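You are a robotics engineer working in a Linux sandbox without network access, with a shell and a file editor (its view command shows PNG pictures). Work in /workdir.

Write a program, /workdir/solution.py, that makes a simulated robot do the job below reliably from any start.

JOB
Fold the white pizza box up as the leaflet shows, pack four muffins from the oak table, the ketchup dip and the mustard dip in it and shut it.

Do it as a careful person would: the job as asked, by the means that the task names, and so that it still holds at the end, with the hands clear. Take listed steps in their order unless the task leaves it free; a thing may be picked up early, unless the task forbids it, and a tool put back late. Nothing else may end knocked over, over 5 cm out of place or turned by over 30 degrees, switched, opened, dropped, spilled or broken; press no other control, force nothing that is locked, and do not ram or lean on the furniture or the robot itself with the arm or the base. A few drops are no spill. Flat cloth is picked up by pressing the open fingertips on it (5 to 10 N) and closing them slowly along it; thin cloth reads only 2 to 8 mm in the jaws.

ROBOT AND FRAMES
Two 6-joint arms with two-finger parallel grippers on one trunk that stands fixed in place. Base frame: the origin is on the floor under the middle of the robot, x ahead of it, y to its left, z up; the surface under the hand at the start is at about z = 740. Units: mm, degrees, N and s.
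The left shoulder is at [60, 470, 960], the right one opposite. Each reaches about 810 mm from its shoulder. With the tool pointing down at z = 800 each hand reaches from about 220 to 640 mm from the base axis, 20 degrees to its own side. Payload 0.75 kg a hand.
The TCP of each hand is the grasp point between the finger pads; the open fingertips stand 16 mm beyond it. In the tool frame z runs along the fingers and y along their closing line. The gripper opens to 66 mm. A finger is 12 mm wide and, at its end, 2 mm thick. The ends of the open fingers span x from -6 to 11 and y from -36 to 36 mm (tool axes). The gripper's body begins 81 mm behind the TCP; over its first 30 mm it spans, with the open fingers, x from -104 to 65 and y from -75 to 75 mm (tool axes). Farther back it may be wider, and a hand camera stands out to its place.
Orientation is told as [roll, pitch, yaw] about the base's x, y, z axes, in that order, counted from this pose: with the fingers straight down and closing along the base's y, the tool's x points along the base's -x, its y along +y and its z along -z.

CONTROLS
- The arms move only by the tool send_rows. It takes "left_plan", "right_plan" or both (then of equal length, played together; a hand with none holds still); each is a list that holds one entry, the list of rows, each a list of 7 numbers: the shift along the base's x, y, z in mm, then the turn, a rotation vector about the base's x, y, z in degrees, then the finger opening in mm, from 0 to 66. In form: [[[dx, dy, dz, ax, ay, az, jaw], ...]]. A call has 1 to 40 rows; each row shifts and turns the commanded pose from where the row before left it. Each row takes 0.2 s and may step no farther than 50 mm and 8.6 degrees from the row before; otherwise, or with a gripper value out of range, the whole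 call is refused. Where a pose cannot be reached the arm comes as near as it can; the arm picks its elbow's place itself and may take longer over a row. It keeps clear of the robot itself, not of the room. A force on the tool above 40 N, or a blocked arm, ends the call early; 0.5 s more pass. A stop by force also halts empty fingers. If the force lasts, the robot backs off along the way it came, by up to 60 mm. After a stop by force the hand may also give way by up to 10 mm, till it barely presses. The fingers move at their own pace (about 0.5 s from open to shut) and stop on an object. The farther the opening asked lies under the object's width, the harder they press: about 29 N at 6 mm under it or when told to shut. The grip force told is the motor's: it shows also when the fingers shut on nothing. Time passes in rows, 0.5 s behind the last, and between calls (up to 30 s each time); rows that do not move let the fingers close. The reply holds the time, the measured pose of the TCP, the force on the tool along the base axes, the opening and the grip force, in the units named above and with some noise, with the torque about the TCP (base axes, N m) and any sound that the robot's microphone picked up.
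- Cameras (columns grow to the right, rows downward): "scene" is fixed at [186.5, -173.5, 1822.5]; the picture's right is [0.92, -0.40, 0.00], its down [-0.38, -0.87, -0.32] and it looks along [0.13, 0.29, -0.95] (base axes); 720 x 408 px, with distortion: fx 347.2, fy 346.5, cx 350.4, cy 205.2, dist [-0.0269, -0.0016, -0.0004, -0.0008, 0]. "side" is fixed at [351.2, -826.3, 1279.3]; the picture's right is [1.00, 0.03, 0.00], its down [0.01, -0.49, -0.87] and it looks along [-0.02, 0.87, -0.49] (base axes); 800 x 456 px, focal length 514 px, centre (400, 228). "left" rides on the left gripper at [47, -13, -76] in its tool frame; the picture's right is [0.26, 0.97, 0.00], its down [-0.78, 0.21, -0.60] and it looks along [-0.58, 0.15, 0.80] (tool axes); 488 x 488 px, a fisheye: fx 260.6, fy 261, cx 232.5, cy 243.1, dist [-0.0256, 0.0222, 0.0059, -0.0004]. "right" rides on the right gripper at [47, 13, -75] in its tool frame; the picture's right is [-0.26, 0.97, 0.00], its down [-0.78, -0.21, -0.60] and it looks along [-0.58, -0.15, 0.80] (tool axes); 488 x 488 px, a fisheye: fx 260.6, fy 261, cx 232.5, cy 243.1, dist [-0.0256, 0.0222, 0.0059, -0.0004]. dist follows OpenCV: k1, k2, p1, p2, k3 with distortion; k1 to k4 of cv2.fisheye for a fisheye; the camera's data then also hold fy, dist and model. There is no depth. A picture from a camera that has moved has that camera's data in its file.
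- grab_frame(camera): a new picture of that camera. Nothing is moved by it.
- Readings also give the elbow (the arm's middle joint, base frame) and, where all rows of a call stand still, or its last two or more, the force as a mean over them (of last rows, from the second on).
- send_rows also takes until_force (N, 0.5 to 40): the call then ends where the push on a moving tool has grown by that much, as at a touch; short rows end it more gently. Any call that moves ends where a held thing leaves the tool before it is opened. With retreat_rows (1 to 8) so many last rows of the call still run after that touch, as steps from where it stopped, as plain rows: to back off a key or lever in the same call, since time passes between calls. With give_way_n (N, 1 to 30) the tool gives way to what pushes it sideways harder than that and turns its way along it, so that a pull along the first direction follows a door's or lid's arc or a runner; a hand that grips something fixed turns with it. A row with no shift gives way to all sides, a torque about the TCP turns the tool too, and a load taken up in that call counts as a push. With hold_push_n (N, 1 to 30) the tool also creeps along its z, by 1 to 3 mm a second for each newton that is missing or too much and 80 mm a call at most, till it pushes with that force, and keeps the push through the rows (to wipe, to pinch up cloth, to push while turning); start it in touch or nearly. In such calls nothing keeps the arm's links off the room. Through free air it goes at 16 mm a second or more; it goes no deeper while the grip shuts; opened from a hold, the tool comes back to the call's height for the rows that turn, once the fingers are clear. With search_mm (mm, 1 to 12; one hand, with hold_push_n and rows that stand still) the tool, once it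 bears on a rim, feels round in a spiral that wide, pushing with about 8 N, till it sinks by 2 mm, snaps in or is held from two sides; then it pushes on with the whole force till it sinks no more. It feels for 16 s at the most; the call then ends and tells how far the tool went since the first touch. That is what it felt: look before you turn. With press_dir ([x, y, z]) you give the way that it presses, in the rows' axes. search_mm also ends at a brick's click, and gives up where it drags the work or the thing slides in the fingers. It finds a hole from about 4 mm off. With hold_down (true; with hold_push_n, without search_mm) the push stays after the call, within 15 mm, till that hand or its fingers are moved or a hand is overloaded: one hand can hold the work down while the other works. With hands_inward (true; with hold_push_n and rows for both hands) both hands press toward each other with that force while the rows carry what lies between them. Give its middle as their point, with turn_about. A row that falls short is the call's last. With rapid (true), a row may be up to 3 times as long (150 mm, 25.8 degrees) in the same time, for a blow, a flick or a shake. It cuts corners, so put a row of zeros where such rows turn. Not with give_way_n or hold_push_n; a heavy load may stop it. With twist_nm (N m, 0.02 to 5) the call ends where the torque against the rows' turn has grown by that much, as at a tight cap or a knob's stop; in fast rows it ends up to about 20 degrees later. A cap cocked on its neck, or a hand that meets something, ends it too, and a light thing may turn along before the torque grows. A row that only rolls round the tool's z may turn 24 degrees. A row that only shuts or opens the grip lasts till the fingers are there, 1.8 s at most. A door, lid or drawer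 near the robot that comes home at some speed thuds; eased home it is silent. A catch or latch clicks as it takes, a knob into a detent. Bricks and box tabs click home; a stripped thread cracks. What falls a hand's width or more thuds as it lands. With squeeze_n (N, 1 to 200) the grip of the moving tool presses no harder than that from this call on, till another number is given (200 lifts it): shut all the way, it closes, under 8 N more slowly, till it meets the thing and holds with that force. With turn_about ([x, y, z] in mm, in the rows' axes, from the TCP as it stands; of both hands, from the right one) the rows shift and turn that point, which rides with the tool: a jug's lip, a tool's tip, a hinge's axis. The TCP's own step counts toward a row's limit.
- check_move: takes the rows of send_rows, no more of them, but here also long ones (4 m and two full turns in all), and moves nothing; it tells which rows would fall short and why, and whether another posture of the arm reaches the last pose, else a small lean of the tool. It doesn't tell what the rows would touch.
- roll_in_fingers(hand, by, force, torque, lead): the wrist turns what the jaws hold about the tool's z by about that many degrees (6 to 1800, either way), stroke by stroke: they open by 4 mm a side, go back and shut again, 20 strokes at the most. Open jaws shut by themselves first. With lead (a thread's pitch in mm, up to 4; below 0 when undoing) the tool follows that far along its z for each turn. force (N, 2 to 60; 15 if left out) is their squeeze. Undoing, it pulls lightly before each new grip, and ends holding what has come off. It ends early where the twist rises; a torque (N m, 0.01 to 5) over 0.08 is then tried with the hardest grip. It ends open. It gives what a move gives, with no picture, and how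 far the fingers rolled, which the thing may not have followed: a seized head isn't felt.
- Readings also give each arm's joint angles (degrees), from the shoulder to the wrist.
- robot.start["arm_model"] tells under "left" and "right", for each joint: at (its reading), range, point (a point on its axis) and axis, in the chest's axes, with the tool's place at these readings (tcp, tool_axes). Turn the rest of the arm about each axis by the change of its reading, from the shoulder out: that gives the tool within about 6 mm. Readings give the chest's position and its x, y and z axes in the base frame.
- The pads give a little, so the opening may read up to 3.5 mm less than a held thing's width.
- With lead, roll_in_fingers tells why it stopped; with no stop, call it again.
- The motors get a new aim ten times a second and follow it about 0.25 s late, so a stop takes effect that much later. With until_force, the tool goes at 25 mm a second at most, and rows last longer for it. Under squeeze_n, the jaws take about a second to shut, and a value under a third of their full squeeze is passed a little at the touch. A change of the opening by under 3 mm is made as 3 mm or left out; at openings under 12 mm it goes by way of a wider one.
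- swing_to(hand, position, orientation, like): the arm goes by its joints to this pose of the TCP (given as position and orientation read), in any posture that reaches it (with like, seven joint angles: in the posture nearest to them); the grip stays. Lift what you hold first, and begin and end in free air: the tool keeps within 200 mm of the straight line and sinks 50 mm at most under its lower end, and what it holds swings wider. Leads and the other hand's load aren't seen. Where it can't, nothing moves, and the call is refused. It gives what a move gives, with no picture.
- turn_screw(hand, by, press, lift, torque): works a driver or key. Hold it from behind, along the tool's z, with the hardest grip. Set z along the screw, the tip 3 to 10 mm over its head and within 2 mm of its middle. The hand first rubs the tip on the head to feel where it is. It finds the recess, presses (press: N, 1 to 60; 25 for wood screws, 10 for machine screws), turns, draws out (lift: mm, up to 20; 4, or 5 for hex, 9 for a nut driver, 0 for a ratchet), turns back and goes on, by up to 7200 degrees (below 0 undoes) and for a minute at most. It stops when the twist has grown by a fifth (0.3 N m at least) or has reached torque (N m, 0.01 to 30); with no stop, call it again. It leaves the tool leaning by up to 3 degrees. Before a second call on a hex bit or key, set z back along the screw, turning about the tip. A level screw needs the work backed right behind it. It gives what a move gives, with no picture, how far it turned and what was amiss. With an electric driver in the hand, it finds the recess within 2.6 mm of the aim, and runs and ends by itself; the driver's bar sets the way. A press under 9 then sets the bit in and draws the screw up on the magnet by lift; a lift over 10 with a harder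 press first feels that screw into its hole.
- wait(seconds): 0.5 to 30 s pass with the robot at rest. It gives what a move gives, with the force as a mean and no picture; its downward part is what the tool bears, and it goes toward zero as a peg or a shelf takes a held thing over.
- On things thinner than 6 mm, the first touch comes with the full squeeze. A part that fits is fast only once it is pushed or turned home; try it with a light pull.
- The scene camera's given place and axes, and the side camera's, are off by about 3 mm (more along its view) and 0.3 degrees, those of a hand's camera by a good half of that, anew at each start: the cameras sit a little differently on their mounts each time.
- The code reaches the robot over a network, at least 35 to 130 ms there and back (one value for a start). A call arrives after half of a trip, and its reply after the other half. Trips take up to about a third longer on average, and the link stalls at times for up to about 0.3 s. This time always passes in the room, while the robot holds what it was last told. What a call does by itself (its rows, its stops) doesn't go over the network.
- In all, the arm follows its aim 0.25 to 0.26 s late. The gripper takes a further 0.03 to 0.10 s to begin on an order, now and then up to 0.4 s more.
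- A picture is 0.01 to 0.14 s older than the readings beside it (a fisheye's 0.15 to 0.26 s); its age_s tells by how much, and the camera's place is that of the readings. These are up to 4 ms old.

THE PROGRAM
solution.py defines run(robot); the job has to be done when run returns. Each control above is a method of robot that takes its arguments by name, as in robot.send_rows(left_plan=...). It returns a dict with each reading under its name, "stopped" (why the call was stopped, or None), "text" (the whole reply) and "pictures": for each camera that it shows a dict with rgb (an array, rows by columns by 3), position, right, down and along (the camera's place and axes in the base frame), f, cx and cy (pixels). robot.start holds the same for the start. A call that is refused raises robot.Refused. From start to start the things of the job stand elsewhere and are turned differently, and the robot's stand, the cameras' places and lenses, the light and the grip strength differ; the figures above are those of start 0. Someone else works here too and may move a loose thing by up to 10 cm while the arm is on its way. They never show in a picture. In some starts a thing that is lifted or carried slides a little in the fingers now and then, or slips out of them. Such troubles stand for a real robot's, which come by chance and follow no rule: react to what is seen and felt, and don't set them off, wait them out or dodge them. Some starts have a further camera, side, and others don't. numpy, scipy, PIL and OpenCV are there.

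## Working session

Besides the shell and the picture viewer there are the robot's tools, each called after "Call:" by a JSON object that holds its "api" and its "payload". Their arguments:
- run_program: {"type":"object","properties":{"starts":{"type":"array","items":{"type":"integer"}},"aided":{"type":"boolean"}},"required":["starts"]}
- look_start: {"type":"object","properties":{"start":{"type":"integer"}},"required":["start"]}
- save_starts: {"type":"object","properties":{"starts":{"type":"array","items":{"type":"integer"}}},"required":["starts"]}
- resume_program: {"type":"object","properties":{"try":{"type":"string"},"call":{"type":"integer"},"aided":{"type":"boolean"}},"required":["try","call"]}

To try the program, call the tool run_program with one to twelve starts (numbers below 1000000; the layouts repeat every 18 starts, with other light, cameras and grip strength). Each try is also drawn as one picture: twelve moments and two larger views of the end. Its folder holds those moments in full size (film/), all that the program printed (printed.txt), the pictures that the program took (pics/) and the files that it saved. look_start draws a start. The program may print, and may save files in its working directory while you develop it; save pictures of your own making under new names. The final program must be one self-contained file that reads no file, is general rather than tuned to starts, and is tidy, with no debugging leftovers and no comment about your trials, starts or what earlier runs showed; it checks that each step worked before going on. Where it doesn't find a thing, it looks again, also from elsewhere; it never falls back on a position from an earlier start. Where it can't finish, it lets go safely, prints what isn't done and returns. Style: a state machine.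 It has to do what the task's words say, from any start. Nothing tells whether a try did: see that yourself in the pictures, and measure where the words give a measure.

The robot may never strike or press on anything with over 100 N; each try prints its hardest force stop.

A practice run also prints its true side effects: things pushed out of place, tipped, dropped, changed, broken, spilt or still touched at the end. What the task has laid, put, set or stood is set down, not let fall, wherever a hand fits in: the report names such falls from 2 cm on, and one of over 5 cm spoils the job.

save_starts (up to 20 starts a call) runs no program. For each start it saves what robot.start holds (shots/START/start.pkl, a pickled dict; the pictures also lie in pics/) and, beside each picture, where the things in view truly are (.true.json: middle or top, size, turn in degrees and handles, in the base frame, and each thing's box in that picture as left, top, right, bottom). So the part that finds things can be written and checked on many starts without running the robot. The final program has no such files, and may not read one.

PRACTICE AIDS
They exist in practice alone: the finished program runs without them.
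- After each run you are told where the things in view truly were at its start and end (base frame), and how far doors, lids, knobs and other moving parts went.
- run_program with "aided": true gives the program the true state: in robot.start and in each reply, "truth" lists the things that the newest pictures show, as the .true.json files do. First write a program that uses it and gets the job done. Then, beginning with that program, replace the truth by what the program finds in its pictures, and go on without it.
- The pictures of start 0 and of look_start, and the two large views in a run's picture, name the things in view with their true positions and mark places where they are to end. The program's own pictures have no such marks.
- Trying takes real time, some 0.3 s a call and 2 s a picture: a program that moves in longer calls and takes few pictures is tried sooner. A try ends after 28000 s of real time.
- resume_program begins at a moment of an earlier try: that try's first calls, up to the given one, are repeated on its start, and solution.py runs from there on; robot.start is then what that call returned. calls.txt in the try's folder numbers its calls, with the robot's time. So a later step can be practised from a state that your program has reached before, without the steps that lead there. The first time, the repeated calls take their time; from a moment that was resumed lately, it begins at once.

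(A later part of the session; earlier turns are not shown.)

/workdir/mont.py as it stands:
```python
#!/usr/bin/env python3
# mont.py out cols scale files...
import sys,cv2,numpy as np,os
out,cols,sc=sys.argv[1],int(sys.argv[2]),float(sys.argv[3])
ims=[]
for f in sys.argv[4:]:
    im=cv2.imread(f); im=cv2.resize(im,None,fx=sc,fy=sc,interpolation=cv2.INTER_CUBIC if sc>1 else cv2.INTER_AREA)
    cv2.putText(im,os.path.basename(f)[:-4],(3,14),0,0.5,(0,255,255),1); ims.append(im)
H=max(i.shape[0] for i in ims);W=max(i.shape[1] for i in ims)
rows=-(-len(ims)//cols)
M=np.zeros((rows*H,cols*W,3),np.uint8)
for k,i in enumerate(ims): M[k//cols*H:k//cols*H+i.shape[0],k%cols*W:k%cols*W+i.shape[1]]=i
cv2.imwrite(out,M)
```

```bash
cd /workdir && cat src/a_core.py src/b_blank.py
```

```text
import numpy as np
import cv2
from scipy.ndimage import gaussian_filter1d, map_coordinates
from scipy.optimize import least_squares
from scipy.spatial.transform import Rotation

TABLE = 740.0
CARD = 3.0
FLOOR = TABLE + CARD


class Failed(Exception):
    """A step that cannot be finished."""


# ---------------------------------------------------------------- geometry

def vec(*a):
    return np.array(a, float)


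def unit(v):
    v = np.asarray(v, float)
    return v / np.linalg.norm(v, axis=-1, keepdims=True)


def sind(a):
    return np.sin(np.radians(a))


def cosd(a):
    return np.cos(np.radians(a))


def atand(y, x):
    return np.degrees(np.arctan2(y, x))


def rx(a):
    return np.array([[1, 0, 0], [0, cosd(a), -sind(a)], [0, sind(a), cosd(a)]])


def ry(a):
    return np.array([[cosd(a), 0, sind(a)], [0, 1, 0], [-sind(a), 0, cosd(a)]])


def rz(a):
    return np.array([[cosd(a), -sind(a), 0], [sind(a), cosd(a), 0], [0, 0, 1]])


def turn(v):
    return cv2.Rodrigues(np.radians(np.asarray(v, float)))[0]


def turn_of(R):
    return Rotation.from_matrix(R).as_rotvec(degrees=True)


DOWN = np.diag([-1.0, 1.0, -1.0])


# -------------------------------------------------------------------- arms

HANDS = ("left", "right")
TIP = vec(4.5, 0, 15.5)                       # middle of the fingertips' ends, tool frame
JOINT_LOW = vec(-172, -100, 12, -172, 6, -172)
JOINT_HIGH = vec(172, 68, 170, 172, 122, 172)
STIFFNESS = vec(150, 250, 230, 60, 150, 30)    # N m per radian
CAL_SIGMA = vec(*[0.5] * 3, *[2.0] * 3, *[0.25] * 3, *[5.0] * 3, *[0.25] * 3, *[1.8] * 3)


class Arm:
    """One arm: its kinematics, its calibration and the command it was last given.

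    Poses are those of the fingertips' middle. `cal` holds the joints' zero
    errors, the turn and shift of the arm's foot, and those of the camera's mount.
    """

    def __init__(self, name, start):
        self.name = name
        self.sign = -1 if name == "left" else 1
        self.shoulder = vec(60, -470 * self.sign, 960)
        self.cal = np.zeros(18)
        self.jaw = 66.0
        camera = start["pictures"][name]
        self.read(start)
        self.mount_R = self.read_R.T @ camera_axes(camera)
        self.mount_p = vec(47.05, 12.3 * self.sign, -75.45) - TIP
        self.restart()

    def read(self, reply):
        angles = reply[self.name + "_orientation"]
        self.read_R = Rotation.from_euler("xyz", angles, degrees=True).as_matrix() @ DOWN
        self.read_p = np.array(reply[self.name + "_position"]) + self.read_R @ TIP
        q = np.array(reply[self.name + "_joint angles"], float)[[0, 1, 3, 4, 5, 6]]
        fine = self.solve(self.read_p, self.read_R)
        self.q = fine if fine is not None and np.abs(fine - q).max() < 3 else q
        self.width = reply[self.name + "_width"]
        self.force = np.array(reply[self.name + "_force"])

    def restart(self):
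        """Take the command to be where the arm is, as at the start and after a stop."""
        self.cmd = (self.read_p, self.read_R)
        self.aim = self.q.copy()
        self.bias, self.slack, self.strain, self.push = np.zeros(6), np.zeros(6), np.zeros(6), np.zeros(3)

    def links(self, q):
        upper = rz(self.sign * q[0]) @ ry(q[1])
        elbow = self.shoulder + upper @ vec(60, 0, 300)
        fore = upper @ ry(q[2])
        wrist = elbow + 300 * fore[:, 2]
        R = fore @ rz(self.sign * q[3]) @ ry(q[4]) @ rz(self.sign * q[5])
        return elbow, wrist, wrist + R @ (TIP + vec(0, 0, 200)), R

    def solve(self, p, R):
        w = p - R @ (TIP + vec(0, 0, 200)) - self.shoulder
        reach, upper, crook = np.linalg.norm(w), np.hypot(60, 300), atand(60, 300)
        if not 50 < reach < upper + 300:
            return None
        heading = atand(w[1], w[0])
        lift = np.degrees(np.arccos((upper ** 2 + reach ** 2 - 300 ** 2) / (2 * upper * reach)))
        bend = np.degrees(np.arccos((reach ** 2 - upper ** 2 - 300 ** 2) / (600 * upper)))
        q2, q3 = atand(np.hypot(w[0], w[1]), w[2]) - lift - crook, bend + crook
        M = (rz(heading) @ ry(q2 + q3)).T @ R
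        return vec(self.sign * heading, q2, q3, self.sign * atand(M[1, 2], M[0, 2]),
                   np.degrees(np.arccos(np.clip(M[2, 2], -1, 1))), self.sign * atand(M[2, 1], -M[2, 0]))

    def pose(self, q=None, cal=None):
        """The true pose at these joint readings."""
        cal = self.cal if cal is None else cal
        p, R = self.links((self.q if q is None else q) + cal[:6])[2:]
        foot = turn(cal[6:9])
        return self.shoulder + foot @ (p - self.shoulder) + cal[9:12], foot @ R

    def joints(self, p, R):
        """The joint readings for a true pose, or None out of reach."""
        foot = turn(self.cal[6:9])
        q = self.solve(self.shoulder + foot.T @ (p - self.cal[9:12] - self.shoulder), foot.T @ R)
        if q is None:
            return None
        q = q - self.cal[:6]
        return q if (q > JOINT_LOW).all() and (q < JOINT_HIGH).all() else None

    def camera(self, q, cal=None):
        cal = self.cal if cal is None else cal
        p, R = self.pose(q, cal)
        return R @ turn(cal[12:15]) @ self.mount_R, p + R @ (self.mount_p + cal[15:18])

    def torque(self, q, force):
        """The joint torques with which the fingertips exert this force."""
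        tip = self.links(q)[2]
        return np.array([(self.links(q + 0.01 * d)[2] - tip) @ force for d in np.eye(6)]) / np.radians(10)

    def lead(self, q):
        """How far the command must lie ahead of the joints to beat their friction and sag, and to push."""
        lever = np.hypot(*(self.links(q)[1] - self.shoulder)[:2]) / 400
        band = vec(0.17, 0.46 + 0.65 * lever, 0.44, 0.15, 0.2, 0.17)
        return band * self.slack + vec(0, -1.27 * lever, -0.3, 0, 0, 0) + self.bias + self.strain

    def row(self, aim, jaw, push):
        """The row that takes the joints to `aim`, where the fingertips exert the force `push`."""
        strain = np.degrees(self.torque(aim, push) / STIFFNESS) if push.any() else np.zeros(6)
        self.slack = np.clip(self.slack + (aim - self.aim + 0.5 * (strain - self.strain)) / 0.15, -1, 1)
        self.bias *= np.exp(-np.abs(aim - self.aim).max() / 15)
        self.aim, self.jaw, self.push, self.strain = aim, jaw, push, strain
        p, R = self.links(aim + self.lead(aim))[2:]
        step = np.r_[(p - R @ TIP) - (self.cmd[0] - self.cmd[1] @ TIP), turn_of(R @ self.cmd[1].T)]
        self.cmd = (p, R)
        return np.r_[step, jaw]


# ----------------------------------------------------------------- cameras

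def camera_axes(picture):
    return Rotation.from_matrix(np.array([picture["right"], picture["down"], picture["along"]]).T).as_matrix()


class View:
    """A picture with the camera's model and pose."""

    def __init__(self, picture, arm=None):
        self.arm = arm
        self.rgb = cv2.GaussianBlur(np.asarray(picture["rgb"], np.float32), (0, 0), 0.7)
        self.R, self.p = camera_axes(picture), np.array(picture["position"], float)
        self.focal = vec(picture["f"], picture.get("fy", picture["f"]))
        self.centre = vec(picture["cx"], picture["cy"])
        self.dist = np.r_[picture.get("dist", []), np.zeros(5)]
        self.fisheye = picture.get("model") == "fisheye"
        self.clear = np.ones(self.rgb.shape[:2], np.float32)
        if arm:
            R = self.R @ arm.mount_R.T
            q = arm.solve(self.p - R @ arm.mount_p, R)
            self.q = q if q is not None and np.abs(q - arm.q).max() < 5 else arm.q
            self.width = arm.width
            self.place()
            self.mask_hand()

    def place(self, cal=None):
        self.R, self.p = self.arm.camera(self.q, cal)

    def mask_hand(self):
        """Blank out the hand's own fingers and body, and the fisheye's dark corners."""
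        h, w = self.clear.shape
        y, x = np.mgrid[:h, :w]
        self.clear[np.hypot(x - self.centre[0], y - self.centre[1]) > 1.08 * self.focal[0]] = 0
        self.clear[int(self.centre[1] + 0.72 * self.focal[1]):] = 0
        for side in (1, -1):
            for part in finger_parts(self.width, side):
                a, b = np.triu_indices(len(part), 1)
                t = np.linspace(0, 1, 8)[:, None, None]
                points = (part[a] * t + part[b] * (1 - t)).reshape(-1, 3)
                uv = self.project(points, self.arm.mount_R, self.arm.mount_p + self.arm.cal[15:18])
                hull = cv2.convexHull(uv.round().astype(np.int32))
                cv2.fillConvexPoly(self.clear, hull, 0)
                cv2.polylines(self.clear, [hull], True, 0, 14)

    def project(self, P, R=None, p=None):
        Q = (np.asarray(P, float) - (self.p if p is None else p)) @ (self.R if R is None else R)
        k = self.dist
        if self.fisheye:
            r = np.hypot(Q[..., 0], Q[..., 1]) + 1e-9
            t = np.arctan2(r, Q[..., 2])
            t2 = np.minimum(t * t, 2.5)
            xy = Q[..., :2] * (t * (1 + t2 * (k[0] + t2 * (k[1] + t2 * (k[2] + t2 * k[3])))) / r)[..., None]
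        else:
            x, y = np.moveaxis(Q[..., :2] / np.maximum(Q[..., 2:], 1e-3), -1, 0)
            r2 = np.minimum(x * x + y * y, 3)
            s = 1 + r2 * (k[0] + r2 * (k[1] + r2 * k[4]))
            xy = np.stack([x * s + 2 * k[2] * x * y + k[3] * (r2 + 2 * x * x),
                           y * s + k[2] * (r2 + 2 * y * y) + 2 * k[3] * x * y], -1)
        return xy * self.focal + self.centre

    def sample(self, uv):
        """Colours at these pixels, and whether each shows the room."""
        flat = np.clip(uv, -1e4, 1e4).reshape(-1, uv.shape[-2], 2).astype(np.float32)
        rgb = cv2.remap(self.rgb, flat, None, cv2.INTER_LINEAR)
        clear = cv2.remap(self.clear, flat, None, cv2.INTER_LINEAR) > 0.99
        return rgb.reshape(*uv.shape[:-1], 3), clear.reshape(uv.shape[:-1])

    def plan(self, xs, ys, z):
        """The picture as a map of the level z: rows go along x, columns along y."""
        X, Y = np.meshgrid(xs, ys, indexing="ij")
        return self.sample(self.project(np.stack([X, Y, np.full(X.shape, z)], -1)))


def finger_parts(width, side):
    """Convex pieces of one finger, in the fingertip frame."""
    y = width / 2
    blade = [(-5, y - 0.5, 0), (5, y - 0.5, 0), (-5, y + 1.5, 0), (5, y + 1.5, 0), (-30, y + 5, -70),
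             (26, y + 5, -70), (-30, y + 26, -70), (26, y + 26, -70), (-26, y + 26, -58), (22, y + 26, -58)]
    block = [(x, y + d, z) for x in (-30, 26) for d in (4, 26) for z in (-68, -94)]
    return [np.array(part, float) * (1, side, 1) for part in (blade, block)]


# --------------------------------------------------------------- the blank

# Box frame: origin in the middle of the bottom's upper face, y toward the front
# wall, z up. The outline runs along the +x half from the front to the lid's flap.
OUTLINE = [(0, 215.9), (33, 215.9), (33, 218.9), (67, 218.9), (67, 215.9), (86.1, 215.9), (88.9, 160.3),
           (88.9, 153.6), (96, 153.6), (136.7, 153.6), (146.8, 133.4), (146.8, 93.6), (148.8, 93.6),
           (148.8, -93.6), (146.8, -93.6), (146.8, -133.4), (136.7, -153.6), (98, -153.6), (93, -157),
           (98, -162.6), (106, -168), (118, -182), (136, -213.6), (136, -310.8), (88, -329.7), (87, -337),
           (82.2, -337), (70.6, -384.8), (0, -384.8)]
SLITS = [((94, 150), (94, 96)), ((93.5, -96), (93.5, -150)), ((33, 90.4), (67, 90.4))]


def edge_samples(segments, step=4.0):
    """Points along both mirror images of the segments, with the outward normals."""
    points, normals = [], []
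    for a, b in np.array(segments, float):
        length = np.linalg.norm(b - a)
        d = (b - a) / length
        for t in np.linspace(2.5, length - 2.5, int(length / step)) if length > 8 else ():
            for s in (1, -1):
                points.append((s * (a + d * t)[0], (a + d * t)[1], 0))
                normals.append((-s * d[1], d[0], 0))
    return np.array(points), np.array(normals)


RIM_P, RIM_N = edge_samples(list(zip(OUTLINE, OUTLINE[1:])))
SLIT_P, SLIT_N = edge_samples(SLITS)
BLANK_P, BLANK_N = np.r_[RIM_P, SLIT_P], np.r_[RIM_N, SLIT_N]
BLANK_SLIT = np.arange(len(BLANK_P)) >= len(RIM_P)


def place(pose, P):
    """Box-frame points in the base frame; pose is (x, y, heading)."""
    return np.asarray(P, float) @ rz(pose[2]).T + vec(pose[0], pose[1], FLOOR)


def paleness(rgb):
    return (rgb[..., 2] + 4) / (rgb[..., 0] + 4)


def find_edges(view, P, N, slit, reach):
    """Search along each point's normal for the card's edge, or for a dark slit.

    Returns which points found one, where in the picture, and the normals there.
    """
    uv = view.project(P)
    along = view.project(P + np.cross(N, (0, 0, 1))) - uv
    normal = unit(along[:, ::-1] * (1, -1) + 1e-9)
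    normal *= np.sign(((view.project(P + N) - uv) * normal).sum(1))[:, None]
    s = np.arange(-reach - 5, reach + 5.01, 0.5)
    rgb, clear = view.sample(uv[:, None] + s[:, None] * normal[:, None])
    blue, pale = rgb[..., 2], paleness(rgb)
    wide = gaussian_filter1d(blue, 2.0, axis=1)

    def at(a, shift):
        return a[:, 10 + shift:len(s) - 10 + shift]

    step = at(blue, -2) - at(blue, 2)
    is_step = at(clear, -6) & at(clear, 6) & (at(pale, -6) > at(pale, 6) + 0.14) & (at(pale, -6) > 0.6)
    dip = np.minimum(at(blue, -10), at(blue, 10)) - at(wide, 0)
    is_dip = at(clear, -10) & at(clear, 10) & (at(pale, -10) > 0.66) & (at(pale, 10) > 0.66)
    slit = slit[:, None]
    score = np.where(slit, dip * is_dip, step * is_step) / (at(blue, -6) + 20)
    peak = np.where(slit, -at(wide, 0), step)
    best, rows = score.argmax(1), np.arange(len(P))
    found = (score[rows, best] > 0.1) & (best > 0) & (best < score.shape[1] - 1)
    best = np.clip(best, 1, score.shape[1] - 2)
    y0, y1, y2 = (peak[rows, best + k] for k in (-1, 0, 1))
    fine = np.clip(0.5 * (y0 - y2) / np.minimum(y0 - 2 * y1 + y2, -1e-3), -1, 1)
    return found, uv + (s[10 + best] + 0.5 * fine)[:, None] * normal, normal


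def robust_step(residual, x, sigma, prior, prior_sigma, rounds=3):
    """Gauss-Newton rounds on pixel residuals with a Cauchy loss and a Gaussian prior."""
    W = np.diag(1 / np.asarray(prior_sigma, float) ** 2)
    for _ in range(rounds):
        e = residual(x)
        J = np.stack([(residual(x + d * 0.01) - e) / 0.01 for d in np.eye(len(x))], 1)
        w = 1 / (sigma ** 2 + e ** 2)
        x = x - np.linalg.solve(J.T @ (w[:, None] * J) + W, J.T @ (w * e) + W @ (x - prior))
    return x


def search_blank(view):
    """Match the flat blank's shape over the whole table. Returns its pose and the match's share."""
    cell = 6.0
    xs, ys = np.arange(-200, 1000, cell), np.arange(-800, 800, cell)
    rgb, seen = view.plan(xs, ys, FLOOR)
    pale, light = paleness(rgb), rgb.max(-1)
    ahead = seen & (xs[:, None] > 220) & (xs[:, None] < 620) & (np.abs(ys) < 450)
    wood = ahead & (pale < np.percentile(pale[ahead], 40))
    card = np.clip((pale - np.median(pale[wood]) - 0.2) / 0.12, -1, 1)
    card *= seen & (light > 0.7 * np.median(light[wood]))
    shape = np.array(OUTLINE + [(-x, y) for x, y in OUTLINE[::-1]])
    best = (-1.0, None)
    for heading in np.arange(-180, 180, 3.0):
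        mask = np.zeros((111, 111), np.uint8)
        corners = (shape + (0, 84)) @ rz(heading)[:2, :2].T / cell + 55
        cv2.fillPoly(mask, [corners[:, ::-1].round().astype(np.int32)], 1)
        ring = cv2.dilate(mask, np.ones((7, 7), np.uint8)) - mask
        edge = mask - cv2.erode(mask, np.ones((7, 7), np.uint8))
        template = (mask / mask.sum() + edge / edge.sum() - ring / ring.sum()).astype(np.float32) / 3
        score = cv2.matchTemplate(card.astype(np.float32), template, cv2.TM_CCORR)
        _, top, _, (j, i) = cv2.minMaxLoc(score)
        if top > best[0]:
            best = (top, vec(*(vec(xs[i + 55], ys[j + 55]) + rz(heading)[:2, :2] @ (0, 84)), heading))
    return best[1], best[0]


def fit_flat(views, pose, use=None, reaches=(8, 5, 3, 2), spread=(30, 30, 10)):
    """Refine the box's pose on the edges of its parts that lie flat. Returns it and the points that fit."""
    use = np.ones(len(BLANK_P), bool) if use is None else use
    P, N, slit = BLANK_P[use], BLANK_N[use], BLANK_SLIT[use]
    guess = pose
    for reach in reaches:
        hits = [find_edges(v, place(pose, P), N @ rz(pose[2]).T, slit, reach) for v in views]

        def residual(x):
            return np.concatenate([((v.project(place(x, P[ok])) - uv[ok]) * n[ok]).sum(1)
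                                   for v, (ok, uv, n) in zip(views, hits)])

        pose = robust_step(residual, pose, max(0.4, reach / 5), guess, spread)
    return pose, int((np.abs(residual(pose)) < 1).sum())


# ------------------------------------------------------------- calibration

FINGER_EDGE = np.array([(-12.7, 2.7, -20), (-0.2, -0.7, 14.4), (9.6, -0.4, 15.0), (15.9, 17.0, -20)]) - TIP


def fit_mount(views):
    """How far the hand's camera sits off its given place, from the outline of the fingertips."""
    arm, shift = views[0].arm, np.zeros(3)
    P, T = [], []
    for side in (1, -1):
        corners = (FINGER_EDGE + (0, views[0].width / 2, 0)) * (1, side, 1)
        for k, ts in enumerate((np.linspace(0.08, 0.92, 12), np.linspace(0.2, 0.8, 6), np.linspace(0.08, 0.92, 12))):
            P += [corners[k] + (corners[k + 1] - corners[k]) * t for t in ts]
            T += [(corners[k + 1] - corners[k]) * side] * len(ts)
    P, T = np.array(P), np.array(T)
    light = np.mean([v.rgb.max(2) for v in views], 0)

    def pixels(points, x):
        return views[0].project(points, arm.mount_R, arm.mount_p + x)

    for reach in (14, 8, 4, 2):
        uv = pixels(P, shift)
        normal = unit((pixels(P + 0.01 * T, shift) - uv)[:, ::-1] * (1, -1))
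        normal *= np.sign((pixels(P[14] * (1, 0, 1), shift) - uv[14]) @ normal[14])
        s = np.arange(-reach - 1, reach + 1.01, 0.25)
        line = uv[:, None] + s[:, None] * normal[:, None]
        profile = map_coordinates(light, [line[..., 1], line[..., 0]], order=1)
        rise = profile[:, 8:] - profile[:, :-8]
        edge, ok = uv + s[4 + rise.argmax(1)][:, None] * normal, rise.max(1) > 15
        shift = robust_step(lambda x: ((pixels(P, x) - edge) * normal).sum(1) * ok,
                            shift, max(0.4, reach / 5), np.zeros(3), [2.0] * 3)
    return shift


def fit_camera(view, pose):
    """Move one hand camera's pose till the blank's edges fit. Returns the points that do."""
    P, N = place(pose, BLANK_P), BLANK_N @ rz(pose[2]).T
    R0, p0, x = view.R, view.p, np.zeros(6)
    for reach in (30, 20, 12, 8, 5, 3):
        ok, uv, n = find_edges(view, P, N, BLANK_SLIT, reach)

        def residual(y):
            return ((view.project(P[ok], turn(y[:3]) @ R0, p0 + y[3:]) - uv[ok]) * n[ok]).sum(1)

        x = robust_step(residual, x, max(0.5, reach / 5), np.zeros(6), [2.5] * 3 + [8] * 3)
        view.R, view.p = turn(x[:3]) @ R0, p0 + x[3:]
    return int((np.abs(residual(x)) < 1).sum())


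def calibrate(arms, views, pose):
    """Fit both arms' errors and the blank's pose to the hands' pictures of the flat blank.

    The views start from their own best camera poses. Returns the pose and each view's share of fitting points.
    """
    mounts = [fit_mount([v for v in views if v.arm is arm]) for arm in arms]
    prior = np.concatenate([np.r_[np.zeros(15), m] for m in mounts] + [pose])
    sigma = np.concatenate([np.r_[CAL_SIGMA[:15], [0.3] * 3] for _ in arms] + [vec(8, 8, 1)])
    x = np.concatenate([np.r_[arm.cal[:15], m] for arm, m in zip(arms, mounts)] + [pose])
    for reach, noise in ((3, 8.0), (6, 2.0), (4, 1.0), (3, 0.6), (2, 0.6)):
        hits = [find_edges(v, place(x[-3:], BLANK_P), BLANK_N @ rz(x[-1]).T, BLANK_SLIT, reach) for v in views]

        def residuals(y):
            cal = {arm: y[18 * k:18 * k + 18] for k, arm in enumerate(arms)}
            return [((v.project(place(y[-3:], BLANK_P[ok]), *v.arm.camera(v.q, cal[v.arm])) - uv[ok]) * n[ok]).sum(1)
                    for v, (ok, uv, n) in zip(views, hits)]

        x = robust_step(lambda y: np.concatenate(residuals(y)), x, noise, prior, sigma / 3)
        for k, arm in enumerate(arms):
            arm.cal = x[18 * k:18 * k + 18]
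        for v in views:
            v.place()
    return x[-3:], [float(np.mean(np.abs(e) < 1.5)) if len(e) else 0.0 for e in residuals(x)]
```

```bash
cd /workdir && cat src/c_rig.py src/x_dev.py; ls runs; ls *.py
```

```text
# ------------------------------------------------------------------ motion

def frame(pointing, closing):
    """The tool's axes with the fingers along `pointing` and the jaws' line near `closing`."""
    z = unit(pointing)
    x = unit(np.cross(closing, z))
    return np.stack([x, np.cross(z, x), z], 1)


def leaning(heading, tilt):
    """The direction `tilt` degrees off straight down, toward `heading`."""
    return vec(sind(tilt) * cosd(heading), sind(tilt) * sind(heading), -cosd(tilt))


class Rig:
    """Both arms and the cameras, behind the robot's calls."""

    def __init__(self, robot):
        self.robot = robot
        self.left, self.right = self.arms = [Arm(name, robot.start) for name in HANDS]
        self.scene_pose = None

    def look(self, arm=None):
        name = arm.name if arm else "scene"
        view = View(self.robot.grab_frame(camera=name)["pictures"][name], arm)
        if not arm and self.scene_pose:
            view.R, view.p = self.scene_pose
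        return view

    def play(self, aims, **options):
        """Send joint aims, {arm: [(joints, jaw), ...]}, as rows. Returns why it stopped early, if it did."""
        rows = {arm: [] for arm in aims}
        for step in zip(*aims.values()):
            steps = [arm.row(*aim) for arm, aim in zip(aims, step)]
            parts = int(max(max(np.linalg.norm(s[:3]) / 48, np.linalg.norm(s[3:6]) / 8.3) for s in steps)) + 1
            for arm, s in zip(aims, steps):
                rows[arm] += [[float(v) for v in (*(s[:6] / parts), s[6])]] * parts
        for k in range(0, len(next(iter(rows.values()))), 40):
            reply = self.robot.send_rows(**{a.name + "_plan": [r[k:k + 40]] for a, r in rows.items()}, **options)
            self.note(reply)
            if reply["stopped"]:
                for arm in aims:
                    arm.restart()
                return reply["stopped"]
        return None

    def note(self, reply):
        self.reply = reply
        for arm in self.arms:
            arm.read(reply)

    def swing(self, arm, p, R):
        """Go to a pose given outright, so that the command is known exactly from here on."""
        arm.restart()
        arm.aim = arm.joints(p, R)
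        p, R = arm.cmd = arm.links(arm.aim + arm.lead(arm.aim))[2:]
        self.note(self.robot.swing_to(hand=arm.name, position=(p - R @ TIP).tolist(),
                                      orientation=Rotation.from_matrix(R @ DOWN).as_euler("xyz", degrees=True).tolist(),
                                      like=np.insert(arm.aim, 2, 0).tolist()))

    def wait(self, seconds):
        self.note(self.robot.wait(seconds=seconds))

    def move(self, paths, speed=100.0, **options):
        """Take the fingertips in straight lines through poses: {arm: [(point, axes, jaw[, push]), ...]}."""
        aims = {arm: [] for arm in paths}
        last = {arm: (arm.aim, arm.jaw, arm.push) for arm in paths}
        for keys in zip(*paths.values()):
            goals, count = {}, 1
            for arm, (p, R, jaw, *push) in zip(paths, keys):
                q = arm.joints(p, R)
                if q is None:
                    raise Failed(f"the {arm.name} hand cannot reach {np.round(p)}")
                goals[arm] = (q, jaw, vec(*push[0]) if push else np.zeros(3))
                way = np.linalg.norm(p - arm.pose(last[arm][0])[0]) / (0.2 * speed)
                count = max(count, way, np.abs(q - last[arm][0]).max() / min(7.0, 2 + 0.04 * speed),
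                            np.linalg.norm(goals[arm][2] - last[arm][2]) / 4)
            for arm in paths:
                (qa, ja, fa), (qb, jb, fb) = last[arm], goals[arm]
                for t in np.linspace(0, 1, int(np.ceil(count)) + 1)[1:]:
                    aims[arm].append((self.between(arm, qa, qb, t), ja + t * (jb - ja), fa + t * (fb - fa)))
            last = goals
        return self.play(aims, **options)

    @staticmethod
    def between(arm, qa, qb, t):
        """Joints part of the way along a straight line, with the wrist rolling evenly."""
        q = qa + t * (qb - qa)
        (pa, Ra), (pb, Rb) = arm.pose(qa), arm.pose(qb)
        for _ in range(2):
            R = frame(Ra[:, 2] + t * (Rb[:, 2] - Ra[:, 2]), arm.pose(q)[1][:, 1])
            straight = arm.joints(pa + t * (pb - pa), R)
            if straight is None:
                break
            q = np.r_[straight[:5], q[5]]
        return q

    def settle(self, *arms, tolerance=1.0, tries=3):
        """In free air, learn what the joints lack of their aim and make it good."""
        for _ in range(tries):
            off = [a for a in arms if np.linalg.norm(a.pose()[0] - a.pose(a.aim)[0]) > tolerance]
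            if not off:
                break
            for arm in off:
                lack = arm.aim - arm.q
                arm.bias += np.clip(lack, -3, 3) * np.where(lack * arm.slack < 0, 0.7, 0.9)
                arm.slack = np.where(np.abs(lack) > 0.12, np.sign(lack), arm.slack)
            self.play({arm: [(arm.aim, arm.jaw, arm.push)] * 2 for arm in off})


# ---- development helpers
import pickle
np.set_printoptions(precision=1, suppress=True, linewidth=200)
LOG = open('log.txt', 'w')
def say(*a): print(*a, file=LOG, flush=True)
def angles(reply):
    return {t['name'][16:]: t['now'] for t in reply.get('truth') or [] if 'now' in t and t['name'].startswith('white pizza')}
def boxtruth(reply):
    return [(t['centre'], t['yaw'], t['tilt']) for t in reply.get('truth') or [] if t['name'] == 'white pizza box']
def local(pose, p): return rz(pose[2]).T @ (p - vec(pose[0], pose[1], FLOOR))
def rep(rig, pose, tag, *arms):
    r = rig.reply
    say(tag, 't', r['time_s'], r['stopped'] or '', [l for l in r['text'].split('\n') if 'sound' in l or 'heard' in l] or '', {k: v for k, v in angles(r).items() if abs(v) > 0.5}, boxtruth(r))
    for a in arms: say('    ', a.name, 'aim', local(pose, a.pose(a.aim)[0]), 'at', local(pose, a.pose()[0]), 'w', a.width, 'F', a.force @ rz(pose[2]))
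def snap(rig, *cams):
    for c in cams: rig.reply = dict(rig.reply, truth=rig.robot.grab_frame(camera=c).get('truth'))
def keep(rig, pose): pickle.dump((pose, [dict(a.__dict__) for a in rig.arms]), open('state.pkl', 'wb'))
def restore(robot):
    import base64
    pose, ds = pickle.loads(base64.b64decode(STATE))
    rig = Rig.__new__(Rig); rig.robot = robot; rig.scene_pose = None
    rig.left, rig.right = rig.arms = [Arm.__new__(Arm) for d in ds]
    for a, d in zip(rig.arms, ds): a.strain = np.zeros(6); a.push = np.zeros(3); a.__dict__.update(d)
    rig.wait(0.5)
    return rig, pose
def setup(robot):
    rig = Rig(robot); L, R = rig.arms
    park = {a: (vec(300, -430 * a.sign, 930), DOWN, 66) for a in rig.arms}
    for a in rig.arms: rig.swing(a, *park[a][:2])
    v = rig.look(); pose = fit_flat([v], search_blank(v)[0])[0]
    views = []
    for a in rig.arms:
        y0 = 60 if a is L else -110
        for (x, y, z, dh, tilt, roll) in ((0, 0, 110, 0, 10, 0), (50, 30, 70, 30, 35, 40), (-50, 0, 80, -25, 35, -40), (-30, -30, 110, 10, 15, -85), (20, 0, 80, -10, 40, 0), (30, 20, 100, 0, 15, 85)):
            p = place(pose, (x, y0 - y * a.sign, z)); hd = atand(*(p - a.shoulder)[[1, 0]])
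            for extra in (0, 10, 20, 30):
                Rr = frame(leaning(hd + dh * a.sign, tilt + extra), rz(hd) @ (0, 1, 0)) @ rz(roll * a.sign)
                if a.joints(p, Rr) is not None: break
            else: continue
            rig.move({a: [(p, Rr, 66)] * 3}, speed=150); views.append(rig.look(a)); say('err', a.pose()[0] - a.pose(a.aim)[0], a.q - a.aim); fit_camera(views[-1], pose)
        rig.move({a: [park[a]]}, speed=200)
    pose, q = calibrate(rig.arms, views, pose); say('pose', pose, np.array(q)); say(L.cal, R.cal)
    return rig, pose
REC = []
_note = Rig.note
def _rec(self, reply):
    _note(self, reply)
    REC.append((reply['time_s'], [(a.cmd, a.q.copy(), np.r_[a.force, reply[a.name + '_ft_torque']]) for a in self.arms]))
Rig.note = _rec
def show(rig, pose, tag, *arms):
    r = rig.reply; B = rz(pose[2])
    say(tag, r['stopped'] or '', *[l for l in r['text'].split('\n') if 'sound' in l or 'heard' in l], {k: v for k, v in angles(r).items() if abs(v) > 0.7}, *[(local(pose, vec(*c) + (0, 0, 1)).round(0).tolist(), round((y - pose[2]) % 360 - 180), t) for c, y, t in boxtruth(r)])
    for a in arms:
        p, Rr = a.pose(); c = Rr[:, 1] * a.width / 2
        say('     ', a.name, 'aim', local(pose, a.pose(a.aim)[0]), '-y', local(pose, p - c), '+y', local(pose, p + c), 'w', a.width, 'f', r[a.name + '_finger_force'], 'F', a.force @ B)
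002_start0
003_start12
004_start0
005_start12
005_start4
006_start12
007_start12
008_start12
009_start12
009_start3
010_start12
011_start12
012_start12
013_start12
014_start12
015_start12
016_start12
017_start12
018_start12
019_start12
020_start12
021_start12
base.py
exp.py
fit1.py
fit2.py
fit3.py
fit4.py
fit5.py
fit6.py
fit7.py
fit8.py
geo.py
kin.py
mont.py
plan.py
solution.py
t.py
t_blank.py
```

```bash
cd /workdir && cat exp.py; ls runs/021_start12 runs/021_start12/film runs/021_start12/pics | head -60; tail -5 runs/021_start12/calls.txt; cat runs/021_start12/log.txt | head -70; ls start0 start0/pics
```

```text
def run(robot):
    rig, pose = restore(robot); L, R = rig.arms
    B = rz(pose[2]); W = lambda *p: place(pose, p)
    p = (0, -0.3, -0.95); Rl = B @ frame(p, np.cross(p, (0, 1, 0)))
    def arc(a, r=45, push=(0, 0, 0)): return (W(91.5 + r * cosd(a) + 3 * sind(a), 50, -1.5 + r * sind(a) - 3 * cosd(a)), Rl, 0, B @ push)
    rig.move({L: [(W(100, 50, 90), Rl, 66), (W(135, 50, 90), Rl, 0), (W(135, 50, 40), Rl, 0)]}); snap(rig, 'left')
    for top in (140, 155, 170, 180):
        rig.move({L: [arc(a) for a in range(60, top + 1, 5)]}, speed=60); show(rig, pose, 'in', L)
        if top == 180:
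            rig.move({L: [arc(180, push=(0, 0, -8))]}, speed=60); show(rig, pose, 'pressed', L); snap(rig, 'left', 'side')
        rig.move({L: [arc(a) for a in range(top, 50, -10)]}, speed=60); show(rig, pose, 'free')
    rig.wait(30); show(rig, pose, 'free'); snap(rig, 'left', 'side')
    keep(rig, pose)
runs/021_start12:
calls.txt
film
film.png
log.txt
pics
printed.txt
solution.py
state.pkl

runs/021_start12/film:
00_151s.png
01_181s.png
02_194s.png
03_239s.png
04_269s.png
05_302s.png
06_332s.png
07_375s.png
08_421s.png
09_492s.png
10_532s.png
11_533s.png

runs/021_start12/pics:
144_left.json
144_left.png
154_left.json
154_left.png
155_side.json
155_side.png
159_left.json
159_left.png
160_side.json
160_side.png
119 498.4 s grab_frame
120 501.8 s send_rows
121 532.4 s wait
122 532.4 s grab_frame
123 532.5 s grab_frame
in  {'left side': 131.2} ([-1.0, -1.0, -1.0], 0, 0)
      left aim [59.  50.  29.7] -y [64.8 49.8 35.1] +y [64.8 49.8 35.1] w 0.0 f 19.6 F [ 5.9 -1.   4.2]
free  {'left side': 72.4} ([-1.0, -1.0, -1.0], 0, 0)
in  {'left side': 137.0, 'left front ear': -3.7, 'left back ear': -3.7} ([-1.0, -1.0, -1.0], 0, 0)
      left aim [52.  50.  20.2] -y [63.3 47.8 30.2] +y [63.3 47.8 30.2] w 0.0 f 19.2 F [ 7.5  2.1 12.3]
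free  {'left side': 75.0, 'left front ear': -1.0, 'left back ear': -1.0} ([-1.0, -1.0, -1.0], 0, 0)
in  {'left side': 141.6, 'left front ear': -13.0, 'left back ear': -12.9} ([-1.0, -1.0, -1.0], 0, 0)
      left aim [47.7 50.   9.3] -y [64.5 45.9 24.9] +y [64.5 45.9 24.9] w 0.0 f 19.5 F [10.2  5.  17.9]
free  {'left side': 79.8, 'left front ear': -3.7, 'left back ear': -3.6} ([-1.0, -1.0, -1.0], 0, 0)
in  {'left side': 144.2, 'left front ear': -19.8, 'left back ear': -19.8} ([-1.0, -1.0, -1.0], 0, 0)
      left aim [46.5 50.   1.5] -y [63.7 45.2 23.5] +y [63.7 45.2 23.5] w 0.0 f 20.0 F [ 8.   9.1 22.6]
pressed  {'left side': 147.0, 'left front ear': -27.8, 'left back ear': -27.8} ([-1.0, -1.0, -1.0], 0, 0)
      left aim [46.5 50.   1.5] -y [63.1 45.3 21.5] +y [63.1 45.3 21.5] w 0.0 f 20.0 F [12.5  3.5 22. ]
free  {'left side': 84.5, 'left front ear': -10.8, 'left back ear': -10.8} ([-1.0, -1.0, -1.0], 0, 0)
free  {'left side': 84.5, 'left front ear': -10.8, 'left back ear': -10.8} ([-1.0, -1.0, -1.0], 0, 0)
start0:
pics

start0/pics:
000_left.json
000_left.png
000_right.json
000_right.png
000_scene.json
000_scene.png
000_side.json
000_side.png
```

View /workdir/start0/pics/000_scene.png

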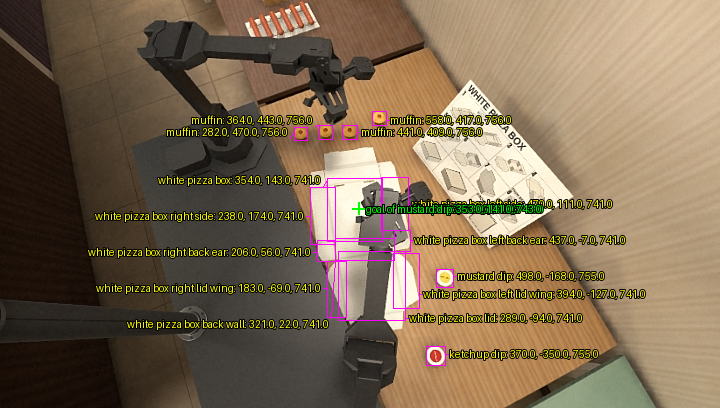

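View /workdir/start0/pics/000_side.png

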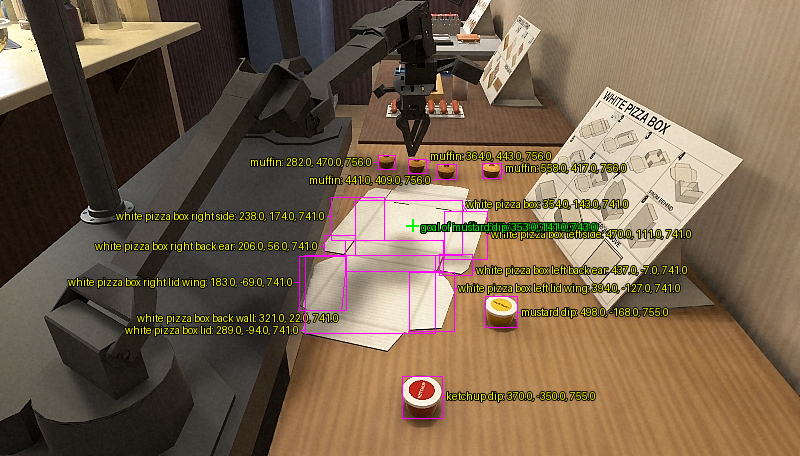

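```bash
cd /workdir && ls tmp pics runs/002_start0/pics | head -120; cat shots/12/pics/000_scene.true.json | head -c 5000
```

```text
pics:

runs/002_start0/pics:
000_left.json
000_left.png
000_right.json
000_right.png
000_scene.json
000_scene.png
000_side.json
000_side.png
003_scene.json
003_scene.png
005_left.json
005_left.png
007_left.json
007_left.png
009_left.json
009_left.png
012_left.json
012_left.png
014_left.json
014_left.png
016_left.json
016_left.png
018_left.json
018_left.png

tmp:
a.png
avg.png
b.png
d.png
fits.pkl
m.png
s0_left.png
s0_right.png
s0_scene.png
s0_side.png
scenes0.png
scenes1.png
{"time_s": 0.0, "things": [{"name": "white pizza box", "centre": [385.0, 121.0, 741.0], "size": [183.0, 193.0, 3.0], "yaw": -164.0, "tilt": 0, "foot_top_z": [740.0, 743.0], "box": [307, 154, 381, 223]}, {"name": "muffin", "centre": [571.0, 278.0, 756.0], "size": [48.0, 48.0, 32.0], "yaw": 50.0, "tilt": 0, "foot_top_z": [740.0, 772.0], "box": [312, 101, 328, 117]}, {"name": "white pizza box inside", "top": [385.0, 119.0, 743.0], "size": [156.0, 156.0], "yaw": -164.0}, {"name": "muffin", "centre": [573.0, 392.0, 756.0], "size": [48.0, 48.0, 32.0], "yaw": 145.0, "tilt": 0, "foot_top_z": [740.0, 772.0], "box": [276, 87, 293, 103]}, {"name": "muffin", "centre": [393.0, 402.0, 756.0], "size": [48.0, 48.0, 32.0], "yaw": 9.0, "tilt": 0, "foot_top_z": [740.0, 772.0], "box": [247, 139, 263, 154]}, {"name": "muffin", "centre": [299.0, 394.0, 756.0], "size": [48.0, 48.0, 32.0], "yaw": -26.0, "tilt": 0, "foot_top_z": [740.0, 772.0], "box": [236, 169, 252, 185]}, {"name": "ketchup dip", "centre": [334.0, -292.0, 755.0], "size": [51.0, 51.0, 31.0], "yaw": -6.0, "tilt": 0, "foot_top_z": [740.0, 771.0], "box": [468, 250, 488, 269]}, {"name": "mustard dip", "centre": [317.0, -419.0, 755.0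], "size": [51.0, 51.0, 31.0], "yaw": 23.0, "tilt": 0, "foot_top_z": [740.0, 771.0], "box": [510, 274, 531, 293]}, {"name": "white pizza box left front ear", "centre": [466.0, 272.0, 741.0], "handles": [[449.0, 290.0, 741.0]], "moves": "turns", "axis": [0.96, 0.28, 0.0], "pivot": [475.0, 244.0, 741.0], "now": -0.0, "shut_open": [90.0, 0.0], "box": [296, 134, 319, 153]}, {"name": "white pizza box inner wall", "centre": [333.0, 302.0, 741.0], "handles": [[327.0, 321.0, 741.0]], "moves": "turns", "axis": [0.96, 0.28, 0.0], "pivot": [341.0, 275.0, 741.0], "now": -0.0, "shut_open": [90.0, 0.0], "box": [266, 151, 293, 211]}, {"name": "white pizza box wall top", "centre": [341.0, 272.0, 741.0], "moves": "turns", "axis": [0.96, 0.28, 0.0], "pivot": [342.0, 268.0, 741.0], "now": -0.0, "shut_open": [90.0, 0.0], "box": [285, 152, 296, 212]}, {"name": "white pizza box right back ear", "centre": [304.0, -30.0, 741.0], "handles": [[314.0, -51.0, 741.0]], "moves": "turns", "axis": [-0.96, -0.28, 0.0], "pivot": [295.0, -2.0, 741.0], "now": 0.0, "shut_open": [90.0, 0.0], "box": [372, 223, 395, 244]}, {"name": "white pizza box front wall", "centre": [350.0, 241.0, 741.0], "moves": "turns", "axis": [0.96, 0.28, 0.0], "pivot": [358.0, 214.0, 741.0], "now": -0.0, "shut_open": [90.0, 0.0], "box": [287, 151, 315, 216]}, {"name": "white pizza box right side", "centre": [270.0, 87.0, 741.0], "moves": "turns", "axis": [-0.28, 0.96, 0.0], "pivot": [297.0, 95.0, 741.0], "now": 0.0, "shut_open": [90.0, 0.0], "box": [305, 215, 375, 243]}, {"name": "white pizza box back wall", "centre": [420.0, 0.0, 741.0], "moves": "turns", "axis": [-0.96, -0.28, 0.0], "pivot": [412.0, 28.0, 741.0], "now": -0.0, "shut_open": [90.0, 0.0], "box": [375, 160, 398, 222]}, {"name": "white pizza box right lid wing", "centre":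 [349.0, -149.0, 741.0], "handles": [[335.0, -167.0, 741.0]], "moves": "turns", "axis": [-0.28, 0.96, 0.0], "pivot": [370.0, -139.0, 741.0], "now": 0.0, "shut_open": [90.0, 0.0], "box": [439, 228, 459, 242]}]}
```

View /workdir/runs/021_start12/film.png

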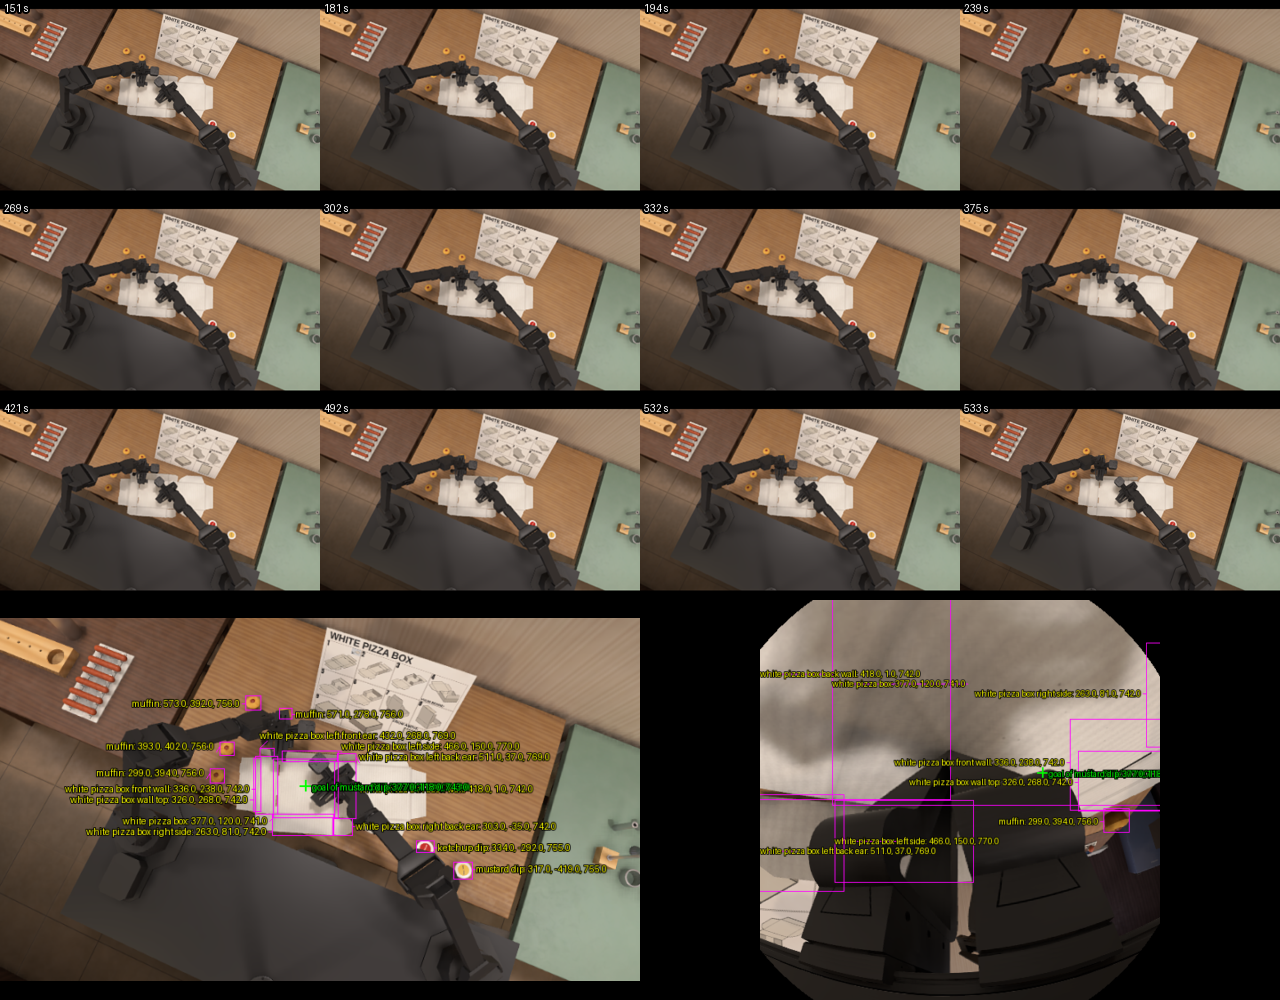

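```bash
cd /workdir && python3 mont.py tmp/m.png 3 1.2 runs/002_start0/pics/0{05,07,09,12,14,16}_left.png
```

```text
(no output)
```

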